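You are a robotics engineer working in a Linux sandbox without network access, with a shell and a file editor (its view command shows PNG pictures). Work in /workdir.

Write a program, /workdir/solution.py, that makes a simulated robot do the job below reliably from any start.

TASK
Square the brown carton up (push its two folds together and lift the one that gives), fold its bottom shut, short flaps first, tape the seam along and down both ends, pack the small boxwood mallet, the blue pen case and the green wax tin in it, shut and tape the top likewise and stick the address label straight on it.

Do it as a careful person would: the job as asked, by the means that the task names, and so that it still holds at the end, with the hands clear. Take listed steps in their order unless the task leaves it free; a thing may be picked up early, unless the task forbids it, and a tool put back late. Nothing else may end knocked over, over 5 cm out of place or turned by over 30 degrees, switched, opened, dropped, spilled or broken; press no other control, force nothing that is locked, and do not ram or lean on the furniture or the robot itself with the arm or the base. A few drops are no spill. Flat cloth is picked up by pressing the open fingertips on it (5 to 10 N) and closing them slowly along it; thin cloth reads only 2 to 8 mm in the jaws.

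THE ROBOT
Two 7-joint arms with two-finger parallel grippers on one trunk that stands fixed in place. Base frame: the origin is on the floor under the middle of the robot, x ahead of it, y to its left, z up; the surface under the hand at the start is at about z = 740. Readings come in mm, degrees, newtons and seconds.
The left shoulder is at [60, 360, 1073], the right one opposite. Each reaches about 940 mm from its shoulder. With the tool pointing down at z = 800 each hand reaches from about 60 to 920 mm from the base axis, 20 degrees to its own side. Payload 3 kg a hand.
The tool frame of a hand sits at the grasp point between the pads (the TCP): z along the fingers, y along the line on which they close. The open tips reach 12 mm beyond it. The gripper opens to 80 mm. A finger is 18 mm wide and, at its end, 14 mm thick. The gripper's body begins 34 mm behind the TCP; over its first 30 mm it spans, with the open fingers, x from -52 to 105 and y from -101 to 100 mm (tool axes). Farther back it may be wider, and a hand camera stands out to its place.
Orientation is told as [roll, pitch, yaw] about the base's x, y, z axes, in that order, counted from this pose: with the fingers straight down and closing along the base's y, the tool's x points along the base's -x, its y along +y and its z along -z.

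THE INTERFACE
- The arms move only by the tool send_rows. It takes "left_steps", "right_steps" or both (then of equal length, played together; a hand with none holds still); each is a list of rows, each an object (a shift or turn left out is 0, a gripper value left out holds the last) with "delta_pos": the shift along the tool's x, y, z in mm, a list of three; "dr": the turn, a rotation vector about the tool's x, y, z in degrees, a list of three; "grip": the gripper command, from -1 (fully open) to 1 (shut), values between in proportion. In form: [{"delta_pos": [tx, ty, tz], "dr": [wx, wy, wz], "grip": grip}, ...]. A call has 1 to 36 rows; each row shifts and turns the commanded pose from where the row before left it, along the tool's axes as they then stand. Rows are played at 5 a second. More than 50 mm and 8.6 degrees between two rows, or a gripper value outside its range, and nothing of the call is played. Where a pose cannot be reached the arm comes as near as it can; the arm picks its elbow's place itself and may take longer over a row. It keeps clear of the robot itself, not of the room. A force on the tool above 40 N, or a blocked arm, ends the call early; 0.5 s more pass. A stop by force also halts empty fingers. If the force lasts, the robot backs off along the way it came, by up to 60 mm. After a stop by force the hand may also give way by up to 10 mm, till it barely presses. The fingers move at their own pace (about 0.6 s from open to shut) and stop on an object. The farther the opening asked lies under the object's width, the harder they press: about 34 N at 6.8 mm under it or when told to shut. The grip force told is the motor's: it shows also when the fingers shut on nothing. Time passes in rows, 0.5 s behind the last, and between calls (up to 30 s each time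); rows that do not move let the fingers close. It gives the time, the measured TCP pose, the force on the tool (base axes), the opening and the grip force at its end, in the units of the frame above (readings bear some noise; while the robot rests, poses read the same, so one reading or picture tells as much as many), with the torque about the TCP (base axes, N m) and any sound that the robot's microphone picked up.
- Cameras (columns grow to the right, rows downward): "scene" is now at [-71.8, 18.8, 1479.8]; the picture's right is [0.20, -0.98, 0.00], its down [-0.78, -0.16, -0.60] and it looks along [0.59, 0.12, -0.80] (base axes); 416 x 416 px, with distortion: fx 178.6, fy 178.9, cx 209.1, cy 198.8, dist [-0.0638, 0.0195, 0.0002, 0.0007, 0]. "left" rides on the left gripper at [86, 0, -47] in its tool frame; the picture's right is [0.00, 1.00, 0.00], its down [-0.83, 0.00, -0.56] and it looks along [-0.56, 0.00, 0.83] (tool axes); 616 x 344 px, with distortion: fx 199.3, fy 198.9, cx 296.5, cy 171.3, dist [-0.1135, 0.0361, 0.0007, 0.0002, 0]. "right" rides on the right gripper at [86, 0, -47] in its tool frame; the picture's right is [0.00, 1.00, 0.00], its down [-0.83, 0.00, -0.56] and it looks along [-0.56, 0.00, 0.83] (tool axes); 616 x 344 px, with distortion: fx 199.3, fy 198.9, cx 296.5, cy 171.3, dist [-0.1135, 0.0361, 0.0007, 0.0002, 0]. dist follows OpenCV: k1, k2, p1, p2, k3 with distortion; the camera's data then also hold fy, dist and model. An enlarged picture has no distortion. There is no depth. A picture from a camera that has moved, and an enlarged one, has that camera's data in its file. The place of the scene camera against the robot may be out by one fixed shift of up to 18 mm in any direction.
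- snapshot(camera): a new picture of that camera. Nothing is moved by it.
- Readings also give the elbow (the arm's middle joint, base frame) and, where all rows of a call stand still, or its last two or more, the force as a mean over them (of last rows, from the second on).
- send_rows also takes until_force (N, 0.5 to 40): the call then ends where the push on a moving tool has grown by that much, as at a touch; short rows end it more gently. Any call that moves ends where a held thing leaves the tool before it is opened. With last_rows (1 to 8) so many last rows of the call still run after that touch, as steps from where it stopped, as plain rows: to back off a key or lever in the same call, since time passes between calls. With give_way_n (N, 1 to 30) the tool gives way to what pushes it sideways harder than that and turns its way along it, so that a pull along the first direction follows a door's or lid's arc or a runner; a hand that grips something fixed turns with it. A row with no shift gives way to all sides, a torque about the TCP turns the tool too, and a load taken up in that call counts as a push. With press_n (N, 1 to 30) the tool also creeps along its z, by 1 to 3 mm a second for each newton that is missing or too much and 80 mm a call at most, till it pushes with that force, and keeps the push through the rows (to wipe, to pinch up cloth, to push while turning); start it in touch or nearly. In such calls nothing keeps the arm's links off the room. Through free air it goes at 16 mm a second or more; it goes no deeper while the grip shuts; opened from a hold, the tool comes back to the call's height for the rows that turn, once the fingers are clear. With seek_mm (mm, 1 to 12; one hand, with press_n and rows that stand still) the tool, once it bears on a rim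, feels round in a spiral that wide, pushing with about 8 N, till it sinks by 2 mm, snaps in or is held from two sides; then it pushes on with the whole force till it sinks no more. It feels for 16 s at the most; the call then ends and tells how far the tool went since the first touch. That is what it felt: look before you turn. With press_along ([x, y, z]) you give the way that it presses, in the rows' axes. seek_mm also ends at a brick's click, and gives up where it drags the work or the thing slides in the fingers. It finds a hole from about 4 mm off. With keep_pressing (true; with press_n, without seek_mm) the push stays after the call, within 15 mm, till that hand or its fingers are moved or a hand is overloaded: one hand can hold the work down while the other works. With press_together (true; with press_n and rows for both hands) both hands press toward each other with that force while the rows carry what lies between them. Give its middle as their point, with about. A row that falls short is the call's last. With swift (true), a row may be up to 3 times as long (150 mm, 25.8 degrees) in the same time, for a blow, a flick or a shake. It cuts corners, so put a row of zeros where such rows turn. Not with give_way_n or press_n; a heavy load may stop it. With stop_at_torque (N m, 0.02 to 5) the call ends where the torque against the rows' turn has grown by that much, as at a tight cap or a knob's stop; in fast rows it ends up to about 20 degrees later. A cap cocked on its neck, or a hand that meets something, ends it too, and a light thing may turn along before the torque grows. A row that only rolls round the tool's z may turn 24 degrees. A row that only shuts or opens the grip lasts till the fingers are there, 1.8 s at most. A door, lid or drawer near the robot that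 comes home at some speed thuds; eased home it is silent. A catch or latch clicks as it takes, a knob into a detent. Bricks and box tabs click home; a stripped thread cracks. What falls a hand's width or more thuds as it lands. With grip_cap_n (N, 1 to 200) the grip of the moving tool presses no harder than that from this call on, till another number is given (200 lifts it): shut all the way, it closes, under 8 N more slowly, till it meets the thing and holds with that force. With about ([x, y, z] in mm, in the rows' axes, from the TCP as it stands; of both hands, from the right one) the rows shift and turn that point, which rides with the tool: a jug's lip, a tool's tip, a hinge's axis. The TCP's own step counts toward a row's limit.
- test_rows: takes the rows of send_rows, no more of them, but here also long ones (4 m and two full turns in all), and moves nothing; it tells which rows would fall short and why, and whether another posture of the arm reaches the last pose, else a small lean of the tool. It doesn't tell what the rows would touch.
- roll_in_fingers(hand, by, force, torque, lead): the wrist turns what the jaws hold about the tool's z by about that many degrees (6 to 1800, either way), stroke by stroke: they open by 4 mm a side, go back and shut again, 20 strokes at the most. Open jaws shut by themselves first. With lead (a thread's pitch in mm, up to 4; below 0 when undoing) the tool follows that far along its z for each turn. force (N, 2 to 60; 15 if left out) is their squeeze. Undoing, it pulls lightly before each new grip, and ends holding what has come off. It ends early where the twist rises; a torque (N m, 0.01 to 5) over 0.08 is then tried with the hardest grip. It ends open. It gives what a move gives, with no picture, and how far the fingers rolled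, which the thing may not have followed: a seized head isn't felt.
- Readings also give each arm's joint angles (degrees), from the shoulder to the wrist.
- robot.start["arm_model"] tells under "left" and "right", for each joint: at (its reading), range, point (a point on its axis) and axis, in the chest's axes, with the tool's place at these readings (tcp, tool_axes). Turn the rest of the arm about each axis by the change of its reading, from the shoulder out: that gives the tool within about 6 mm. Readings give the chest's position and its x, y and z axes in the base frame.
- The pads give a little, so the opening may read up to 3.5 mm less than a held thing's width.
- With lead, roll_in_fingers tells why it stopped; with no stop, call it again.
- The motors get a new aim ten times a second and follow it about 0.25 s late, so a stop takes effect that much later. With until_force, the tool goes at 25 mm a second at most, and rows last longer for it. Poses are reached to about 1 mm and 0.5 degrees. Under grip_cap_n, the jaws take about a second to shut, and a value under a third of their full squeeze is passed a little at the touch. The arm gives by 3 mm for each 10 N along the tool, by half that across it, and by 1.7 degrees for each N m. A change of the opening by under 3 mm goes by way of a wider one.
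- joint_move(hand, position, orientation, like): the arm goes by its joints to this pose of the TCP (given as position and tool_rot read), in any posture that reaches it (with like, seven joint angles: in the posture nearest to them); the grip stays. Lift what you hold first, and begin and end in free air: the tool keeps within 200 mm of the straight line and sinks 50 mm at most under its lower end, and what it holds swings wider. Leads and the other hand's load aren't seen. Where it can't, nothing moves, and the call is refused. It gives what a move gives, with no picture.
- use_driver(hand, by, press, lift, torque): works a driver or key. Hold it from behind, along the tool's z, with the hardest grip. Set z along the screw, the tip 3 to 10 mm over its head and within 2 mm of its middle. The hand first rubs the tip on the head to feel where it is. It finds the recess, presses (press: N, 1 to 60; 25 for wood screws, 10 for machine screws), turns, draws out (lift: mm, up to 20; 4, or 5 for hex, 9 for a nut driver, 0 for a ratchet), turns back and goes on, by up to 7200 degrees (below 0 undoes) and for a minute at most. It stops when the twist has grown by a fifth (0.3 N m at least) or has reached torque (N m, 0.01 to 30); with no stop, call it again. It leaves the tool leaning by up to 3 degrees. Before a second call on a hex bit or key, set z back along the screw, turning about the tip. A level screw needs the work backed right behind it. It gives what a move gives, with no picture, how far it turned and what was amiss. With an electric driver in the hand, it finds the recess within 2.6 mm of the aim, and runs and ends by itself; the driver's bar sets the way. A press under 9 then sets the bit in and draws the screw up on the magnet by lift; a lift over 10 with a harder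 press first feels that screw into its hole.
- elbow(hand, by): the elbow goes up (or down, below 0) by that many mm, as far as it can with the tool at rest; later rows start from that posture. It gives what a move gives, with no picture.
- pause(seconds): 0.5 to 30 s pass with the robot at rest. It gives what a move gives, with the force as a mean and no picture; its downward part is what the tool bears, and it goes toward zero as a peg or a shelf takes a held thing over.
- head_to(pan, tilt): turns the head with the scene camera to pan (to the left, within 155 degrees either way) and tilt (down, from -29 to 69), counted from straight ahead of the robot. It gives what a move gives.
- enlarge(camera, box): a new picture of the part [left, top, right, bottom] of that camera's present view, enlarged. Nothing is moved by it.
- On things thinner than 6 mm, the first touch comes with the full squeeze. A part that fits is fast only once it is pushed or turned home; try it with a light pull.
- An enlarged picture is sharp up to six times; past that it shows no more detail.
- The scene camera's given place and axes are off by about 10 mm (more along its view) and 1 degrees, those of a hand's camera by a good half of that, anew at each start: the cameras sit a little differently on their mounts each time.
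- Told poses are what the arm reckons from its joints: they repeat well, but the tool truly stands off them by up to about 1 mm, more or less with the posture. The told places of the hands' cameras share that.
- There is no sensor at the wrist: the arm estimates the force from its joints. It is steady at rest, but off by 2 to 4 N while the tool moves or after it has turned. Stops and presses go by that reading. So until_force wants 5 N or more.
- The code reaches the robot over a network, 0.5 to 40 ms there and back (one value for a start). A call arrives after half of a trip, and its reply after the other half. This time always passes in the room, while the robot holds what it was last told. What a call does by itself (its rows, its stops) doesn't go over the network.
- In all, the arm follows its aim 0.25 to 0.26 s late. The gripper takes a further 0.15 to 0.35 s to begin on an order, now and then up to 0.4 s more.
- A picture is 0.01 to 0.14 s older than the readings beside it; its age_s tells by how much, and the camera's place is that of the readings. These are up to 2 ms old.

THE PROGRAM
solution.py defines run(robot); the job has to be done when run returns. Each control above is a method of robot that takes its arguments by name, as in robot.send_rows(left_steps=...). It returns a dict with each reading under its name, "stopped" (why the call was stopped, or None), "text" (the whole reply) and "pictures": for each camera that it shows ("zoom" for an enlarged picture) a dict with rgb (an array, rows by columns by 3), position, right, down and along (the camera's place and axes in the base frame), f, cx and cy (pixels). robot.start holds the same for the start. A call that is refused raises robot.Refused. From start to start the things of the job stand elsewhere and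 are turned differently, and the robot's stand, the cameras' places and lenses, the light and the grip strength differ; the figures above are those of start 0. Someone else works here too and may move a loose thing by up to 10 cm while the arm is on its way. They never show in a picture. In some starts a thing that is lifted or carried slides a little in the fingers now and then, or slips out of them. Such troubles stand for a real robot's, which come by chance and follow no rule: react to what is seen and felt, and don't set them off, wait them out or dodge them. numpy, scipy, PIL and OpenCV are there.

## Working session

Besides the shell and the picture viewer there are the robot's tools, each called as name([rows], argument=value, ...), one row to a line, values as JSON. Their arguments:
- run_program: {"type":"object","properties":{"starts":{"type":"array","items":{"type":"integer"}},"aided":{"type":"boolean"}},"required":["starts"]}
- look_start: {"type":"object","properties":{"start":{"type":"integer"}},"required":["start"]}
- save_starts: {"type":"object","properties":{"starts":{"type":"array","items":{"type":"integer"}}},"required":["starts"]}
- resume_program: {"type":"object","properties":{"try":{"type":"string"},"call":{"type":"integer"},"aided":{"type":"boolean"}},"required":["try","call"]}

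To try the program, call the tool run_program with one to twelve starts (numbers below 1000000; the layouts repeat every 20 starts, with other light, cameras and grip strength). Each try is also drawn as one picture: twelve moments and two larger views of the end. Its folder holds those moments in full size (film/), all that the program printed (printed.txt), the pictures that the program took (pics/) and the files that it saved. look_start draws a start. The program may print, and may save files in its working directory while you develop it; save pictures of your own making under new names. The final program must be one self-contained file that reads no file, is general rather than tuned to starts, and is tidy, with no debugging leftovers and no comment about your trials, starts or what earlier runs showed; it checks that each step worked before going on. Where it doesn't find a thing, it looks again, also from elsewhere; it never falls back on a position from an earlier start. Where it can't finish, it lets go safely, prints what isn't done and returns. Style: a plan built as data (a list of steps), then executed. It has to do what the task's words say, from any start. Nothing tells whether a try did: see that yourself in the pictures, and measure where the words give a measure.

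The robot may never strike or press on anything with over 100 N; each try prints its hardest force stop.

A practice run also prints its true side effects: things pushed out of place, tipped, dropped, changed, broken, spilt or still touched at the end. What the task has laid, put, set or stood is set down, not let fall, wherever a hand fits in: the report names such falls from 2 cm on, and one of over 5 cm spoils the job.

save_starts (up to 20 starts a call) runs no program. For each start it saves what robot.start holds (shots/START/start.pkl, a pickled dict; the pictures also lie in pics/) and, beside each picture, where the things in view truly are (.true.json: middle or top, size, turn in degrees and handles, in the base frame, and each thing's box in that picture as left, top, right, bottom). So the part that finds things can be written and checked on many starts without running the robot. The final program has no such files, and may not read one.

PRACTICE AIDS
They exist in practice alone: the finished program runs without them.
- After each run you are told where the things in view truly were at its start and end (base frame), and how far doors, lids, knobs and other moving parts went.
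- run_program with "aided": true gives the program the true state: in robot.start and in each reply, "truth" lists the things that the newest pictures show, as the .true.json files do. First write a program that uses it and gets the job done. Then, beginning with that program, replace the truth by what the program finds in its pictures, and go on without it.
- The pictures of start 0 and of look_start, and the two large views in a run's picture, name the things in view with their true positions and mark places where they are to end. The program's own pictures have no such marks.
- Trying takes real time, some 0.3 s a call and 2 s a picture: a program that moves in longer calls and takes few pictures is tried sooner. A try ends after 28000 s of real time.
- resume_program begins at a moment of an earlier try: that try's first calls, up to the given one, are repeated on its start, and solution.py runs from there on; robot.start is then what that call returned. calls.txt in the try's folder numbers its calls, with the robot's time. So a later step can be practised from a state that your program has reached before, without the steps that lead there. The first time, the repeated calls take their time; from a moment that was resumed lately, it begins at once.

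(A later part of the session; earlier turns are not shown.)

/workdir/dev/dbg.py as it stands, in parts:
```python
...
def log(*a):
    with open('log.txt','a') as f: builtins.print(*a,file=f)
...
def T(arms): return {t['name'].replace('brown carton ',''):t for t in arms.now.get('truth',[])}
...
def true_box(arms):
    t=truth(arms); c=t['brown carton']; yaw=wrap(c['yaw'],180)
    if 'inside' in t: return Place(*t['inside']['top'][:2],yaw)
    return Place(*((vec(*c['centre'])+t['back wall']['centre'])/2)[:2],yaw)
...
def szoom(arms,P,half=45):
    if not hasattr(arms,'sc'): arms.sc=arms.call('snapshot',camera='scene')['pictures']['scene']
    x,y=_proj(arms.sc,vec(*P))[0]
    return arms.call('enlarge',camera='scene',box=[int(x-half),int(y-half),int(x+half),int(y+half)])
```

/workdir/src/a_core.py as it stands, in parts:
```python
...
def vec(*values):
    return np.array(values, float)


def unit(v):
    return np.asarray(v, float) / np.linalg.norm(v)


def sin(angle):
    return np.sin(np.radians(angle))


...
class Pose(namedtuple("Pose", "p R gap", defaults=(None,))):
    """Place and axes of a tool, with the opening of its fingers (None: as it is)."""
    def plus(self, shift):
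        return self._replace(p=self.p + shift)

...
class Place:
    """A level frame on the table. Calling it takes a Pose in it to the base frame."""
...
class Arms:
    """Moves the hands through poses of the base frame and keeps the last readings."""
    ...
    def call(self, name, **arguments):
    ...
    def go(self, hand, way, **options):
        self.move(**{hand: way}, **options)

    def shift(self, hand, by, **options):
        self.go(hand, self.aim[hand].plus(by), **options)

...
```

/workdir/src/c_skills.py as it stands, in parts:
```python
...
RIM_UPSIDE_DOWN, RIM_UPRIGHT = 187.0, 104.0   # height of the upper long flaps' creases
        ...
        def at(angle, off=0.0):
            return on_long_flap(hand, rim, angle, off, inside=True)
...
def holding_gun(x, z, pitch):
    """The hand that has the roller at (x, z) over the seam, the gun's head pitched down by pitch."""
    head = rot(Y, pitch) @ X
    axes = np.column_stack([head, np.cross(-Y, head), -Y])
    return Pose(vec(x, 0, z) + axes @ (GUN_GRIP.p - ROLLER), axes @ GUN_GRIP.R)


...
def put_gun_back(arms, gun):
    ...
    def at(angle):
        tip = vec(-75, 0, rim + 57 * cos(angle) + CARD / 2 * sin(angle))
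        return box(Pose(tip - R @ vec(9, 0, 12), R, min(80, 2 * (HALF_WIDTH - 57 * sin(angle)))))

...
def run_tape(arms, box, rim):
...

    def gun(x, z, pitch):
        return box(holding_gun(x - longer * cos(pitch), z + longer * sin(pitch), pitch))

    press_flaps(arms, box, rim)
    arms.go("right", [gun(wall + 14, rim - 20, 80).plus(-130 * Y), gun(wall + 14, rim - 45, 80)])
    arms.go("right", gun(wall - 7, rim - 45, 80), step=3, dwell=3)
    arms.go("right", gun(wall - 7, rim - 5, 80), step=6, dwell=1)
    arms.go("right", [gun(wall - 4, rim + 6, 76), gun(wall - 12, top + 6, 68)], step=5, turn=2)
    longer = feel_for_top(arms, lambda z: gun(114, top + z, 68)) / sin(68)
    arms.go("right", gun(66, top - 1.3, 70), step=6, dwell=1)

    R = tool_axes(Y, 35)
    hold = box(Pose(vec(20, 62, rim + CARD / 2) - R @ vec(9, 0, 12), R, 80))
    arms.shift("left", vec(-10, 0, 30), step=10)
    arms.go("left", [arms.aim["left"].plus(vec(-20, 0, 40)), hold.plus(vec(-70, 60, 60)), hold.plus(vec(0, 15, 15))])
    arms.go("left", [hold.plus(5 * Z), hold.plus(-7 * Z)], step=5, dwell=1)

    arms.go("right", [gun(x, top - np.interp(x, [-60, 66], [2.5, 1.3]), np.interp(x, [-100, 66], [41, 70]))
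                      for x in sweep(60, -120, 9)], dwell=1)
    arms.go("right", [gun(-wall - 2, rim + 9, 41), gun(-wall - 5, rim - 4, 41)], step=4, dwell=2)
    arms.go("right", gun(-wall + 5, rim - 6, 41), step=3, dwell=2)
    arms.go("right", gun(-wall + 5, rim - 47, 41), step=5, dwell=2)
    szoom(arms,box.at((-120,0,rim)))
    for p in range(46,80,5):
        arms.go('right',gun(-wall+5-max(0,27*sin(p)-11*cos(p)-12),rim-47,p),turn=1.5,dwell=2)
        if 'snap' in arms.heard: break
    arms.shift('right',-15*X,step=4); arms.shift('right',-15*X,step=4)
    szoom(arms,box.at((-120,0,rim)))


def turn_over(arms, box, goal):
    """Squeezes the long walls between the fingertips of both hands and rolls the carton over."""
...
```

resume_program(try="035_start0", call=74, aided=true)

```text
start 0: the program ran to its end; ended at 238 s after 26 calls; force stops 0; side effects: order box front bottom is still touched; order gun is still touched; picture: runs/036_start0/film.png
truly, at the start (base frame, mm): brown carton middle [410.0, -5.0, 742.0], turned -90.0 degrees; small boxwood mallet middle [299.0, 252.0, 765.0], turned 0.0 degrees; brown carton inside top [365.0, -5.0, 828.0], turned -90.0 degrees; blue pen case middle [463.0, 255.0, 752.0], turned -88.0 degrees; green wax tin middle [385.0, 210.0, 752.0], turned -90.0 degrees; address label middle [570.0, 235.0, 815.0], turned -90.0 degrees; brown carton left wall middle [410.0, 30.0, 749.0], turned to 2.0 degrees (shut 90.0, open 0.0); brown carton left bottom flap middle [320.0, 30.0, 749.0], turned to 0.0 degrees (shut 90.0, open 0.0); brown carton left top flap middle [500.0, 30.0, 749.0], turned to 0.0 degrees (shut 90.0, open 0.0); brown carton front bottom flap middle [316.0, -5.0, 742.0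], turned to 0.0 degrees (shut 90.0, open 0.0); brown carton front top flap middle [504.0, -5.0, 742.0], turned to 0.0 degrees (shut 90.0, open 0.0); brown carton back wall middle [410.0, -175.0, 752.0], turned to 178.0 degrees (shut 90.0, open 0.0); label feeder middle [596.0, 235.0, 777.0], turned -90.0 degrees; brown carton back bottom flap middle [316.0, -175.0, 752.0], turned to 0.0 degrees (shut 90.0, open 0.0); brown carton back top flap middle [504.0, -175.0, 752.0], turned to 0.0 degrees (shut 90.0, open 0.0)
truly, at the end (base frame, mm): brown carton middle [548.0, 77.0, 876.0], turned 179.0 degrees; small boxwood mallet middle [299.0, 252.0, 765.0], turned 0.0 degrees; brown carton inside top [546.0, -10.0, 921.0], turned 179.0 degrees; blue pen case middle [463.0, 255.0, 752.0], turned -88.0 degrees; green wax tin middle [385.0, 210.0, 752.0], turned -90.0 degrees; address label middle [571.0, 263.0, 815.0], turned -101.0 degrees; brown carton front bottom flap middle [547.0, 34.0, 927.0], turned to 90.3 degrees (shut 90.0, open 0.0); blue tape gun middle [323.0, -8.0, 1018.0], turned -1.0 degrees; brown carton left bottom flap middle [625.0, -11.0, 923.0], turned to 90.0 degrees (shut 90.0, open 0.0); brown carton back bottom flap middle [546.0, -53.0, 927.0], turned to 90.2 degrees (shut 90.0, open 0.0); brown carton right bottom flap middle [468.0, -8.0, 923.0], turned to 90.0 degrees (shut 90.0, open 0.0); brown carton front top flap middle [548.0, 76.0, 783.0], turned to 1.4 degrees (shut 90.0, open 0.0); brown carton back wall middle [545.0, -97.0, 876.0], turned to 90.1 degrees (shut 90.0, open 0.0); brown carton right wall middle [425.0, -8.0, 876.0], turned to 89.9 degrees (shut 90.0, open 0.0); brown carton right top flap middle [425.0, -8.0,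 786.0], turned to 0.0 degrees (shut 90.0, open 0.0); label feeder middle [596.0, 258.0, 777.0], turned -101.0 degrees
truly, parts that move: brown carton left wall turns from 90 (shut) to 0 (open) degrees: 2 at the start, 2 to 89.9 on the way, 89.9 at the end; brown carton left bottom flap turns from 90 (shut) to 0 (open) degrees: 0 at the start, 0 to 113.4 on the way, 90 at the end; brown carton left top flap turns from 90 (shut) to 0 (open) degrees: 0 at the start, 0 to 1.3 on the way, 1.1 at the end; brown carton front bottom flap turns from 90 (shut) to 0 (open) degrees: 0 at the start, -49.9 to 90.3 on the way, 90.3 at the end; brown carton front top flap turns from 90 (shut) to 0 (open) degrees: 0 at the start, 0 to 2.6 on the way, 1.4 at the end; brown carton back wall turns from 90 (shut) to 0 (open) degrees: 178 at the start, 90.1 to 178 on the way, 90.1 at the end; brown carton back bottom flap turns from 90 (shut) to 0 (open) degrees: 0 at the start, -51.7 to 90.3 on the way, 90.2 at the end; brown carton back top flap turns from 90 (shut) to 0 (open) degrees: 0 at the start, 0 to 0 on the way, 0 at the end
```

```bash
cd /workdir; dev/out 4; tail -3 $(dev/last)/printed.txt
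```

```text
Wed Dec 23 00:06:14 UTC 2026
[546.  -9. 740.] -1
2 hover t190 l[474,-8,1038] F[1,0,1] g80 C[547,77,876]y179t90 bb:48 fb:49 ft:2 lb:87 lt:1 lw:90 rb:87 rt:0 
3 untwist t192 l[474,-8,1037] F[0,1,1] g80 q[33,-4,11,134,-29,34,65] 
4 press_flaps t196 l[475,-8,943] F[2,-1,14] g65 bb:90 fb:90 lb:90 rb:90 
5 run_tape t198 lF[1,-1,13] r[697,-14,1070] F[2,0,1] g22 
6 run_tape t201 lF[-1,0,14] r[676,-14,1070] F[7,1,0] g22 heard: rip
7 run_tape t203 lF[-2,0,14] r[676,-14,1109] F[7,0,-1] g22 
8 run_tape t207 lF[0,0,15] r[631,-12,1129] F[2,2,0] g22 
9 feel_for_top t208 lF[0,0,15] r[622,-12,1130] F[3,1,1] g22 ft:1 
10 feel_for_top t209 lF[0,0,15] r[622,-12,1128] F[3,1,2] g22 
11 feel_for_top t210 lF[0,0,14] r[622,-12,1126] F[3,1,1] g22 
12 feel_for_top t211 lF[0,0,14] r[622,-12,1126] F[2,1,6] g22 heard: snap, rip
13 run_tape t214 lF[0,0,13] r[580,-12,1126] F[4,2,7] g22 heard: rip
14 run_tape t215 l[464,-7,967] F[0,0,0] g61 rF[3,1,8] ft:2 
15 run_tape t219 l[567,68,958] F[3,0,-2] g80 rF[4,2,7] 
16 run_tape t221 l[568,53,944] F[-1,-1,16] g80 rF[3,2,8] ft:1 
17 run_tape t226 lF[0,-1,14] r[307,-7,1086] F[3,2,7] g22 heard: rip, rip, rip
18 run_tape t229 lF[-1,-1,15] r[286,-6,1071] F[4,1,1] g22 C[548,77,876]y179t90 
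19 run_tape t230 lF[2,-2,14] r[295,-7,1068] F[-1,2,0] g22 heard: rip
20 run_tape t233 lF[1,-1,14] r[295,-6,1028] F[-1,1,0] g22 heard: rip
23 run_tape t235 lF[1,-1,15] r[309,-6,1038] F[-2,2,0] g22 heard: rip
24 run_tape t236 lF[0,-2,14] r[295,-6,1038] F[3,1,0] g22 
25 run_tape t238 lF[1,-2,14] r[280,-6,1039] F[3,0,-1] g22 
100 237.7 s enlarge
```

View /workdir/view/m.png

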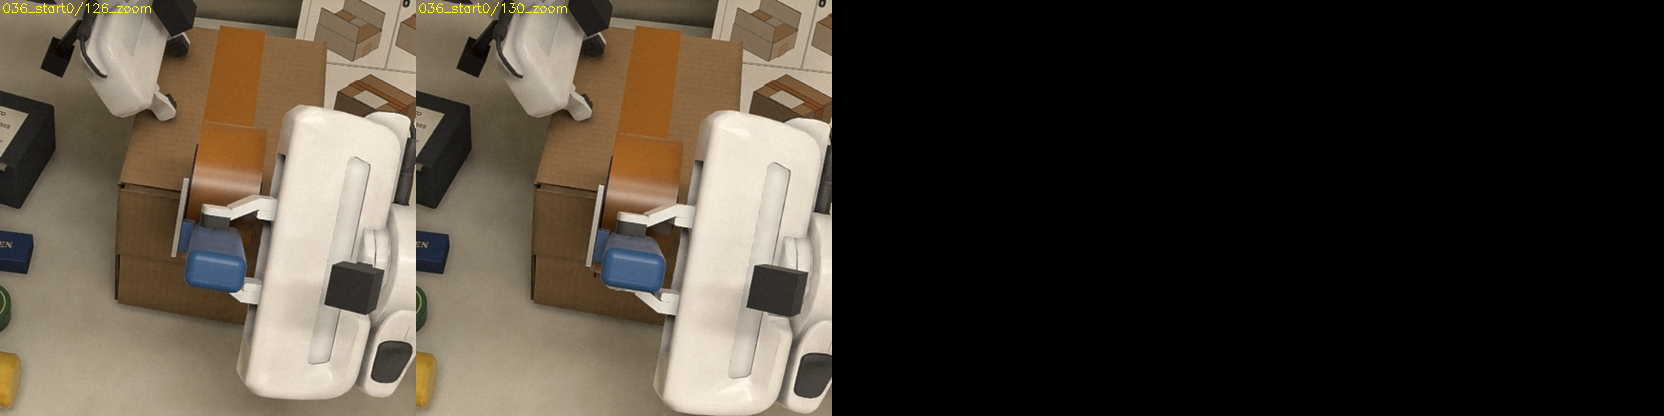

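```bash
cd /workdir; python3 - <<'E'
s=open('src/c_skills.py').read()
s=s.replace('''[gun(wall - 4, rim + 6, 76), gun(wall - 12, top + 6, 68)], step=5, turn=2)''','''[gun(wall - 8, rim + 4, 78), gun(wall - 13, rim + 10, 75), gun(120, top + 4, 70)], step=4, turn=1.5)''')
s=s.replace("gun(114, top + z, 68)) / sin(68)","gun(119, top + z, 70)) / sin(70)")
s=s.replace("    szoom(arms,box.at((-120,0,rim)))\n    for p in range(46,80,5)","    arms.heard.clear()\n    for p in range(46,80,5)")
open('src/c_skills.py','w').write(s)
E
dev/mk - <<'E'
def cam_pose(target,along,dist,down):
    a=unit(along); r=unit(np.cross(down,a)); d=np.cross(a,r)
    C=np.c_[r,d,a]; T=np.c_[vec(0,1,0),vec(-.829,0,-.559),vec(-.559,0,.829)]
    R=Rotation.from_matrix(C@T.T).as_matrix()
    return Pose(vec(*target)-a*dist-R@vec(86,0,-47),R)
def run(robot):
    arms=Arms(robot); rim=RIM_UPSIDE_DOWN
    box=true_box(arms); log(box.p,box.yaw)
    run_tape(arms,box,rim)
    arms.shift('right',120*Z); arms.shift('left',60*Z)
    arms.go('right',box(holding_gun(-40,rim+80,80)).plus(-150*Y))
    szoom(arms,box.at((-120,0,rim)))
    put_gun_back(arms,Place(419,-416,10))
    arms.go('left',cam_pose(box.at((124,0,rim-30)),vec(-.45,-.5,-.75),170,Z)); arms.call('enlarge',camera='left',box=[146,86,454,258])
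    arms.shift('left',vec(-100,100,80))
    box=true_box(arms); turn_over(arms,box,Place(545,-10,0)); szoom(arms,box.at((0,0,100)),60)
E
```

```text
(no output)
```

resume_program(try="035_start0", call=74, aided=true)

```text
start 0: the program ran to its end; ended at 293 s after 54 calls; force stops 0; side effects: none; picture: runs/037_start0/film.png
truly, at the start (base frame, mm): brown carton middle [410.0, -5.0, 742.0], turned -90.0 degrees; small boxwood mallet middle [299.0, 252.0, 765.0], turned 0.0 degrees; brown carton inside top [365.0, -5.0, 828.0], turned -90.0 degrees; blue pen case middle [463.0, 255.0, 752.0], turned -88.0 degrees; green wax tin middle [385.0, 210.0, 752.0], turned -90.0 degrees; address label middle [570.0, 235.0, 815.0], turned -90.0 degrees; brown carton left wall middle [410.0, 30.0, 749.0], turned to 2.0 degrees (shut 90.0, open 0.0); brown carton left bottom flap middle [320.0, 30.0, 749.0], turned to 0.0 degrees (shut 90.0, open 0.0); brown carton left top flap middle [500.0, 30.0, 749.0], turned to 0.0 degrees (shut 90.0, open 0.0); brown carton front bottom flap middle [316.0, -5.0, 742.0], turned to 0.0 degrees (shut 90.0, open 0.0); brown carton front top flap middle [504.0, -5.0, 742.0], turned to 0.0 degrees (shut 90.0, open 0.0); brown carton back wall middle [410.0, -175.0, 752.0], turned to 178.0 degrees (shut 90.0, open 0.0); label feeder middle [596.0, 235.0, 777.0], turned -90.0 degrees; brown carton back bottom flap middle [316.0, -175.0, 752.0], turned to 0.0 degrees (shut 90.0, open 0.0); brown carton back top flap middle [504.0, -175.0, 752.0], turned to 0.0 degrees (shut 90.0, open 0.0)
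truly, at the end (base frame, mm): brown carton middle [547.0, 76.0, 792.0], turned 0.0 degrees; small boxwood mallet middle [299.0, 252.0, 765.0], turned 0.0 degrees; blue pen case middle [463.0, 255.0, 752.0], turned -88.0 degrees; green wax tin middle [385.0, 210.0, 752.0], turned -90.0 degrees; address label middle [571.0, 263.0, 815.0], turned -101.0 degrees; brown carton back top flap middle [546.0, -96.0, 886.0], turned to 1.4 degrees (shut 90.0, open 0.0); brown carton front top flap middle [547.0, 75.0, 886.0], turned to 1.4 degrees (shut 90.0, open 0.0); brown carton back wall middle [546.0, -97.0, 792.0], turned to 90.1 degrees (shut 90.0, open 0.0); brown carton left top flap middle [425.0, -10.0, 882.0], turned to 1.1 degrees (shut 90.0, open 0.0); brown carton right top flap middle [668.0, -11.0, 882.0], turned to 0.0 degrees (shut 90.0, open 0.0); label feeder middle [596.0, 258.0, 777.0], turned -101.0 degrees; brown carton back bottom flap middle [546.0, -54.0, 742.0], turned to 90.1 degrees (shut 90.0, open 0.0); brown carton front bottom flap middle [546.0, 33.0, 742.0], turned to 90.2 degrees (shut 90.0, open 0.0); brown carton left wall middle [425.0, -10.0, 792.0], turned to 89.9 degrees (shut 90.0, open 0.0); brown carton right wall middle [668.0, -11.0, 792.0], turned to 89.9 degrees (shut 90.0, open 0.0); brown carton right bottom flap middle [625.0, -11.0, 746.0], turned to 89.9 degrees (shut 90.0, open 0.0)
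truly, parts that move: brown carton left wall turns from 90 (shut) to 0 (open) degrees: 2 at the start, 2 to 89.9 on the way, 89.9 at the end; brown carton left bottom flap turns from 90 (shut) to 0 (open) degrees: 0 at the start, 0 to 90 on the way, 89.9 at the end; brown carton left top flap turns from 90 (shut) to 0 (open) degrees: 0 at the start, 0 to 1.1 on the way, 1.1 at the end; brown carton front bottom flap turns from 90 (shut) to 0 (open) degrees: 0 at the start, 0 to 90.3 on the way, 90.2 at the end; brown carton front top flap turns from 90 (shut) to 0 (open) degrees: 0 at the start, 0 to 9.2 on the way, 1.4 at the end; brown carton back wall turns from 90 (shut) to 0 (open) degrees: 178 at the start, 90.1 to 178 on the way, 90.1 at the end; brown carton back bottom flap turns from 90 (shut) to 0 (open) degrees: 0 at the start, 0 to 90.3 on the way, 90.1 at the end; brown carton back top flap turns from 90 (shut) to 0 (open) degrees: 0 at the start, -0.1 to 6.9 on the way, 1.4 at the end
```

```bash
cd /workdir; dev/out 4; tail -3 $(dev/last)/printed.txt
```

```text
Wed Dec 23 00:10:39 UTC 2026
[546.  -9. 740.] -1
2 hover t190 l[474,-8,1038] F[1,0,1] g80 C[547,77,876]y179t90 bb:48 bt:-0 fb:49 lb:87 lw:90 rb:87 rt:0 
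3 untwist t192 l[474,-7,1037] F[-1,1,1] g80 q[41,-4,3,134,-30,35,66] 
4 press_flaps t196 l[474,-8,943] F[-1,1,14] g60 bb:90 bt:0 fb:90 ft:1 lb:90 rb:90 
5 run_tape t198 lF[-2,0,14] r[697,-14,1069] F[2,0,0] g22 C[547,76,876]y179t90 bt:1 
6 run_tape t200 lF[-1,1,14] r[676,-14,1070] F[6,2,0] g22 heard: rip
7 run_tape t203 lF[-2,0,14] r[676,-14,1109] F[8,1,0] g22 
8 run_tape t206 lF[-1,0,14] r[635,-13,1129] F[3,1,0] g22 heard: rip
9 feel_for_top t208 lF[0,0,15] r[634,-12,1131] F[3,2,0] g22 
10 feel_for_top t209 lF[0,0,15] r[634,-12,1129] F[2,1,-1] g22 
11 feel_for_top t210 lF[0,0,14] r[634,-12,1128] F[3,1,0] g22 
12 feel_for_top t211 lF[0,0,15] r[634,-12,1126] F[2,1,1] g22 
13 feel_for_top t212 lF[0,0,14] r[634,-13,1125] F[3,1,5] g22 
14 run_tape t215 lF[0,0,14] r[580,-11,1127] F[4,1,8] g22 heard: rip
15 run_tape t216 l[464,-8,967] F[2,0,0] g60 rF[3,2,10] C[547,77,876]y179t90 bt:0 
16 run_tape t220 l[567,67,959] F[3,0,-2] g80 rF[2,2,11] lt:1 
17 run_tape t222 l[567,52,944] F[-2,-1,16] g80 rF[2,0,10] C[547,76,876]y179t90 
18 run_tape t227 lF[-1,-1,17] r[308,-7,1086] F[2,2,6] g22 heard: rip, rip, rip
19 run_tape t230 lF[-1,-1,16] r[288,-7,1070] F[3,2,0] g22 
20 run_tape t232 lF[0,-2,16] r[296,-6,1067] F[-3,1,0] g22 C[548,76,876]y179t90 heard: rip
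21 run_tape t234 lF[2,-2,16] r[297,-6,1027] F[-1,3,1] g22 heard: rip
22 run_tape t236 lF[1,-2,16] r[310,-7,1037] F[-1,0,0] g22 
23 run_tape t238 lF[0,-1,20] r[322,-7,1045] F[-1,1,-1] g22 C[548,77,876]y179t90 heard: snap
24 run_tape t239 lF[1,-1,18] r[308,-7,1045] F[4,1,1] g22 
25 run_tape t240 lF[1,-1,19] r[293,-7,1046] F[3,2,0] g22 
28 run t242 lF[2,-1,19] r[293,-8,1165] F[3,1,1] g22 C[548,76,876]y179t90 bt:1 
29 run t243 l[567,51,996] F[4,-1,-2] g80 C[548,77,876]y179t90 bt:0 ft:2 
30 run t245 r[507,-162,1195] F[3,1,0] g22 
32 put_gun_back t248 r[380,-440,1060] F[0,1,-3] g22 
33 put_gun_back t250 r[380,-440,786] F[1,0,-4] g22 
34 put_gun_back t252 r[380,-440,771] F[1,0,-2] g22 
35 put_gun_back t253 r[380,-440,770] F[1,1,1] g52 
36 put_gun_back t254 r[381,-440,971] F[0,1,0] g52 
37 run t256 l[684,5,988] F[4,-1,-3] g80 
39 run t258 l[585,104,1068] F[3,-2,-3] g80 
41 hover t264 l[550,134,1001] F[-4,3,5] g80 r[545,-154,1000] F[3,2,2] g80 
42 untwist t268 l[550,134,1000] F[-4,3,5] g80 q[15,3,-2,132,66,55,57] 
43 untwist t269 lF[-4,4,5] r[544,-153,1000] F[4,0,4] g80 q[4,1,7,135,66,55,56] 
44 turn_over t271 l[548,109,851] F[-4,1,5] g80 r[545,-130,850] F[2,1,4] g80 
45 turn_over t273 l[548,93,851] F[-5,6,5] g80 r[546,-114,851] F[1,-4,3] g80 C[549,76,877]y179t90 
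46 turn_over t274 l[548,93,870] F[-4,8,3] g80 r[546,-114,870] F[2,-5,3] g80 C[549,77,896]y179t90 
47 turn_over t277 l[550,91,961] F[-4,8,4] g80 r[546,-111,960] F[3,-7,3] g80 C[550,76,996]y179t90 
48 turn_over t284 l[549,91,961] F[5,5,0] g80 r[546,-111,960] F[1,-6,-1] g80 C[549,77,924]y-1t90 
49 turn_over t284 l[545,91,961] F[4,6,-1] g80 r[546,-111,961] F[0,-5,-1] g80 C[545,76,924]y0t90 
50 turn_over t288 l[545,92,860] F[4,3,-1] g80 r[545,-112,858] F[0,-2,0] g80 C[547,75,792]y0t87 bt:5 ft:9 
51 turn_over t290 l[545,91,849] F[-3,5,16] g80 r[546,-112,849] F[-5,-5,20] g80 C[547,76,792]y0t90 bt:7 ft:7 
52 turn_over t292 l[544,118,843] F[2,-3,-2] g80 r[545,-138,843] F[1,2,0] g80 bt:1 ft:1 
53 turn_over t293 l[545,123,976] F[3,-2,-1] g80 r[546,-144,976] F[1,1,-1] g80 
128 293.1 s enlarge
```

View /workdir/view/m.png

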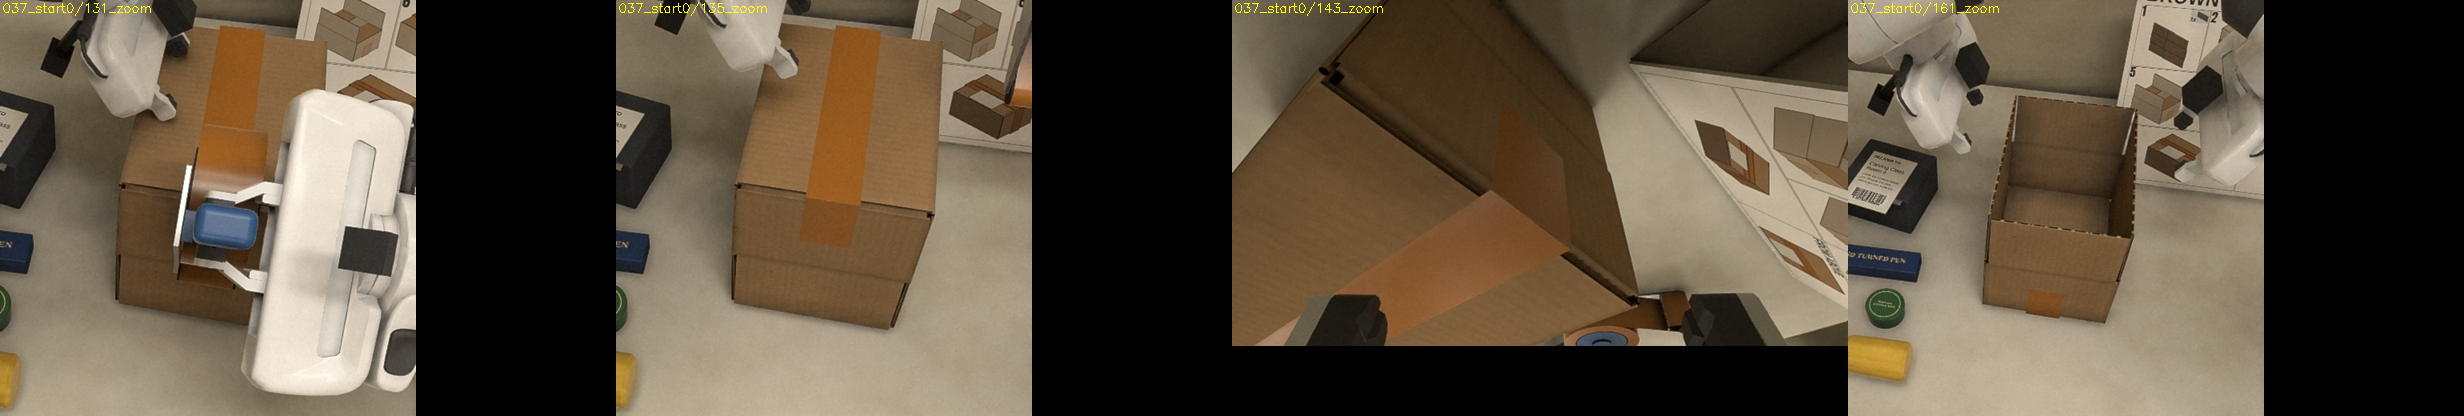

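```bash
cd /workdir && cat src/a_core.py
```

```text
"""Squares a flat carton up, tapes its bottom, packs it, tapes its top and labels it.

Lengths are in mm, angles in degrees, forces in N. Heights in a Place count from the table.
"""
from collections import namedtuple

import cv2
import numpy as np
from scipy import ndimage, optimize
from scipy.spatial.transform import Rotation

# ---------------------------------------------------------------- geometry

X, Y, Z = np.eye(3)
TABLE = 740.0
HANDS = ("left", "right")
SIDE = {"left": 1, "right": -1}
FINGERS_DOWN = np.diag([-1.0, 1.0, -1.0])


class Failed(Exception):
    """A step did not work."""


def vec(*values):
    return np.array(values, float)


def unit(v):
    return np.asarray(v, float) / np.linalg.norm(v)


def sin(angle):
    return np.sin(np.radians(angle))


def cos(angle):
    return np.cos(np.radians(angle))


def heading(v):
    return np.degrees(np.arctan2(v[1], v[0]))


def wrap(angle, period=360):
    return (angle + period / 2) % period - period / 2


def rot(axis, angle):
    return Rotation.from_rotvec(unit(axis) * np.radians(angle)).as_matrix()


def turn_between(a, b):
    """The rotation vector that takes axes a to axes b, in a's own axes."""
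    return Rotation.from_matrix(a.T @ b).as_rotvec(degrees=True)


def tool_axes(camera_side, lean=0.0):
    """Fingers down, hand camera toward camera_side, the wrist leaning that way by lean."""
    upright = np.column_stack([camera_side, np.cross(camera_side, Z), -Z])
    return rot(np.cross(Z, camera_side), lean) @ upright


class Pose(namedtuple("Pose", "p R gap", defaults=(None,))):
    """Place and axes of a tool, with the opening of its fingers (None: as it is)."""

    def plus(self, shift):
        return self._replace(p=self.p + shift)

    def with_gap(self, gap):
        return self._replace(gap=gap)

    def toward(self, other, share):
        turn = Rotation.from_rotvec(share * turn_between(self.R, other.R), degrees=True)
        return Pose(self.p + share * (other.p - self.p), self.R @ turn.as_matrix(), other.gap)


class Place:
    """A level frame on the table. Calling it takes a Pose in it to the base frame."""

    def __init__(self, x, y, yaw=0.0):
        self.x, self.y, self.yaw = float(x), float(y), float(yaw)
        self.p, self.R = vec(x, y, TABLE), rot(Z, yaw)

    def __call__(self, pose):
        return Pose(self.at(pose.p), self.R @ pose.R, pose.gap)

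    def at(self, points):
        return self.p + np.asarray(points, float) @ self.R.T

    def moved(self, x=0.0, y=0.0, yaw=0.0):
        return Place(*self.at((x, y, 0))[:2], self.yaw + yaw)


# ---------------------------------------------------------------- the arms

class ArmModel:
    """Kinematics of one arm, used to ask for postures with the elbow up."""

    def __init__(self, model, chest, chest_axes):
        self.at, self.range = np.array(model["at"]), np.array(model["range"])
        self.points = chest + np.array(model["point"]) @ chest_axes
        self.axes = np.array(model["axis"]) @ chest_axes
        self.tcp = chest + np.array(model["tcp"]) @ chest_axes
        self.tool = (np.array(model["tool_axes"]) @ chest_axes).T

    def forward(self, joints):
        """The tool's pose and the Jacobian (metres and radians) at these joint angles."""
        R, t, lines = np.eye(3), np.zeros(3), []
        for point, axis, angle in zip(self.points, self.axes, joints - self.at):
            lines.append((R @ point + t, R @ axis))
            turn = rot(axis, angle)
            R, t = R @ turn, t + R @ (point - turn @ point)
        tcp = R @ self.tcp + t
        jacobian = np.array([np.r_[np.cross(a, tcp - p) / 1000, a] for p, a in lines]).T
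        return Pose(tcp, R @ self.tool), jacobian

    def posture(self, goal):
        """Joint angles that reach goal without a twist of the upper arm."""
        joints = vec(0, 0, 0, 130, 0, 55, -45)
        joints[0] = heading(goal.p - self.points[0]) * np.sign(self.axes[0][2])
        begin = self.forward(joints)[0]
        for share in np.minimum(np.arange(1, 17) / 12, 1):
            aim = begin.toward(goal, share)
            now, jacobian = self.forward(joints)
            jacobian[:, 2] = 0
            error = np.r_[(aim.p - now.p) / 1000, np.radians(now.R @ turn_between(now.R, aim.R))]
            joints += np.degrees(jacobian.T @ np.linalg.solve(jacobian @ jacobian.T + 1e-4 * np.eye(6), error))
        return joints

    def margin(self, goal):
        """How far the posture for goal stays from the nearest joint limit."""
        joints = self.posture(goal)
        miss = np.linalg.norm(self.forward(joints)[0].p - goal.p)
        return np.minimum(joints - self.range[:, 0], self.range[:, 1] - joints).min() - miss


class Arms:
    """Moves the hands through poses of the base frame and keeps the last readings."""

    def __init__(self, robot):
        self.robot, self.now, self.heard = robot, robot.start, []
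        self.aim = {hand: self.pose(hand) for hand in HANDS}
        chest = np.array(self.now["chest position"]), np.array(self.now["chest axes"])
        self.model = {hand: ArmModel(robot.start["arm_model"][hand], *chest) for hand in HANDS}

    def pose(self, hand):
        turn = Rotation.from_euler("xyz", self.now[hand + "_tool_rot"], degrees=True)
        return Pose(vec(*self.now[hand + "_position"]), turn.as_matrix() @ FINGERS_DOWN)

    def force(self, hand):
        return vec(*self.now[hand + "_wrist_force"])

    def gap(self, hand):
        return self.now[hand + "_finger_gap"]

    def call(self, name, **arguments):
        reply = getattr(self.robot, name)(**arguments)
        if "left_position" in reply:
            self.now = reply
        for line in reply["text"].splitlines():
            if line.startswith("heard:"):
                self.heard += [sound.strip() for sound in line[6:].split(",")]
        return reply

    def wait(self, seconds):
        self.call("pause", seconds=seconds)

    def try_move(self, left=None, right=None, step=40.0, turn=8.0, dwell=0, **options):
        """Takes each hand through its pose or list of poses. Returns why it stopped early, or None."""
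        ways = {hand: [self.aim[hand]] + ([way] if isinstance(way, Pose) else list(way))
                for hand, way in zip(HANDS, (left, right)) if way is not None}
        rows = []
        for i in range(1, len(next(iter(ways.values())))):
            legs = {hand: way[i - 1:i + 1] for hand, way in ways.items()}
            count = 1 + int(max(max(np.linalg.norm(b.p - a.p) / step, np.linalg.norm(turn_between(a.R, b.R)) / turn)
                                for a, b in legs.values()) - 1e-6)
            rows += [{hand: a.toward(b, k / count) for hand, (a, b) in legs.items()} for k in range(1, count + 1)]
        rows += rows[-1:] * dwell
        for first in range(0, len(rows), 36):
            stopped = self._send(rows[first:first + 36], options)
            if stopped:
                return stopped
        return None

    def _send(self, rows, options):
        steps = {hand: [] for hand in rows[0]}
        for row in rows:
            for hand, pose in row.items():
                last, self.aim[hand] = self.aim[hand], pose.with_gap(None)
                steps[hand].append({"delta_pos": (last.R.T @ (pose.p - last.p)).tolist(),
                                    "dr": turn_between(last.R, pose.R).tolist()})
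                if pose.gap is not None:
                    steps[hand][-1]["grip"] = float(np.clip(1 - pose.gap / 40, -1, 1))
        stopped = self.call("send_rows", **{hand + "_steps": s for hand, s in steps.items()}, **options)["stopped"]
        for hand in HANDS:
            miss = np.linalg.norm(self.pose(hand).p - self.aim[hand].p)
            short = hand in steps and miss > 4 + 0.5 * np.linalg.norm(self.force(hand))
            if stopped or short:
                self.aim[hand] = self.pose(hand)
            if short and not stopped:
                return f"the {hand} hand fell {miss:.0f} mm short"
        return stopped

    def move(self, left=None, right=None, **options):
        stopped = self.try_move(left, right, **options)
        if stopped:
            raise Failed(stopped)

    def go(self, hand, way, **options):
        self.move(**{hand: way}, **options)

    def shift(self, hand, by, **options):
        self.go(hand, self.aim[hand].plus(by), **options)

    def grip(self, hand, gap):
        self.go(hand, self.aim[hand].with_gap(gap))

    def untwist(self, hand):
        """Brings the elbow back up if it has drifted to one side. The hand must be in free air."""
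        if abs(self.now[hand + "_joint angles"][2]) > 25:
            aim = self.aim[hand]
            angles = Rotation.from_matrix(aim.R @ FINGERS_DOWN).as_euler("xyz", degrees=True)
            try:
                self.call("joint_move", hand=hand, position=aim.p.tolist(), orientation=angles.tolist(),
                          like=self.model[hand].posture(aim).tolist())
            except self.robot.Refused:
                return
            self.aim[hand] = self.pose(hand)
```

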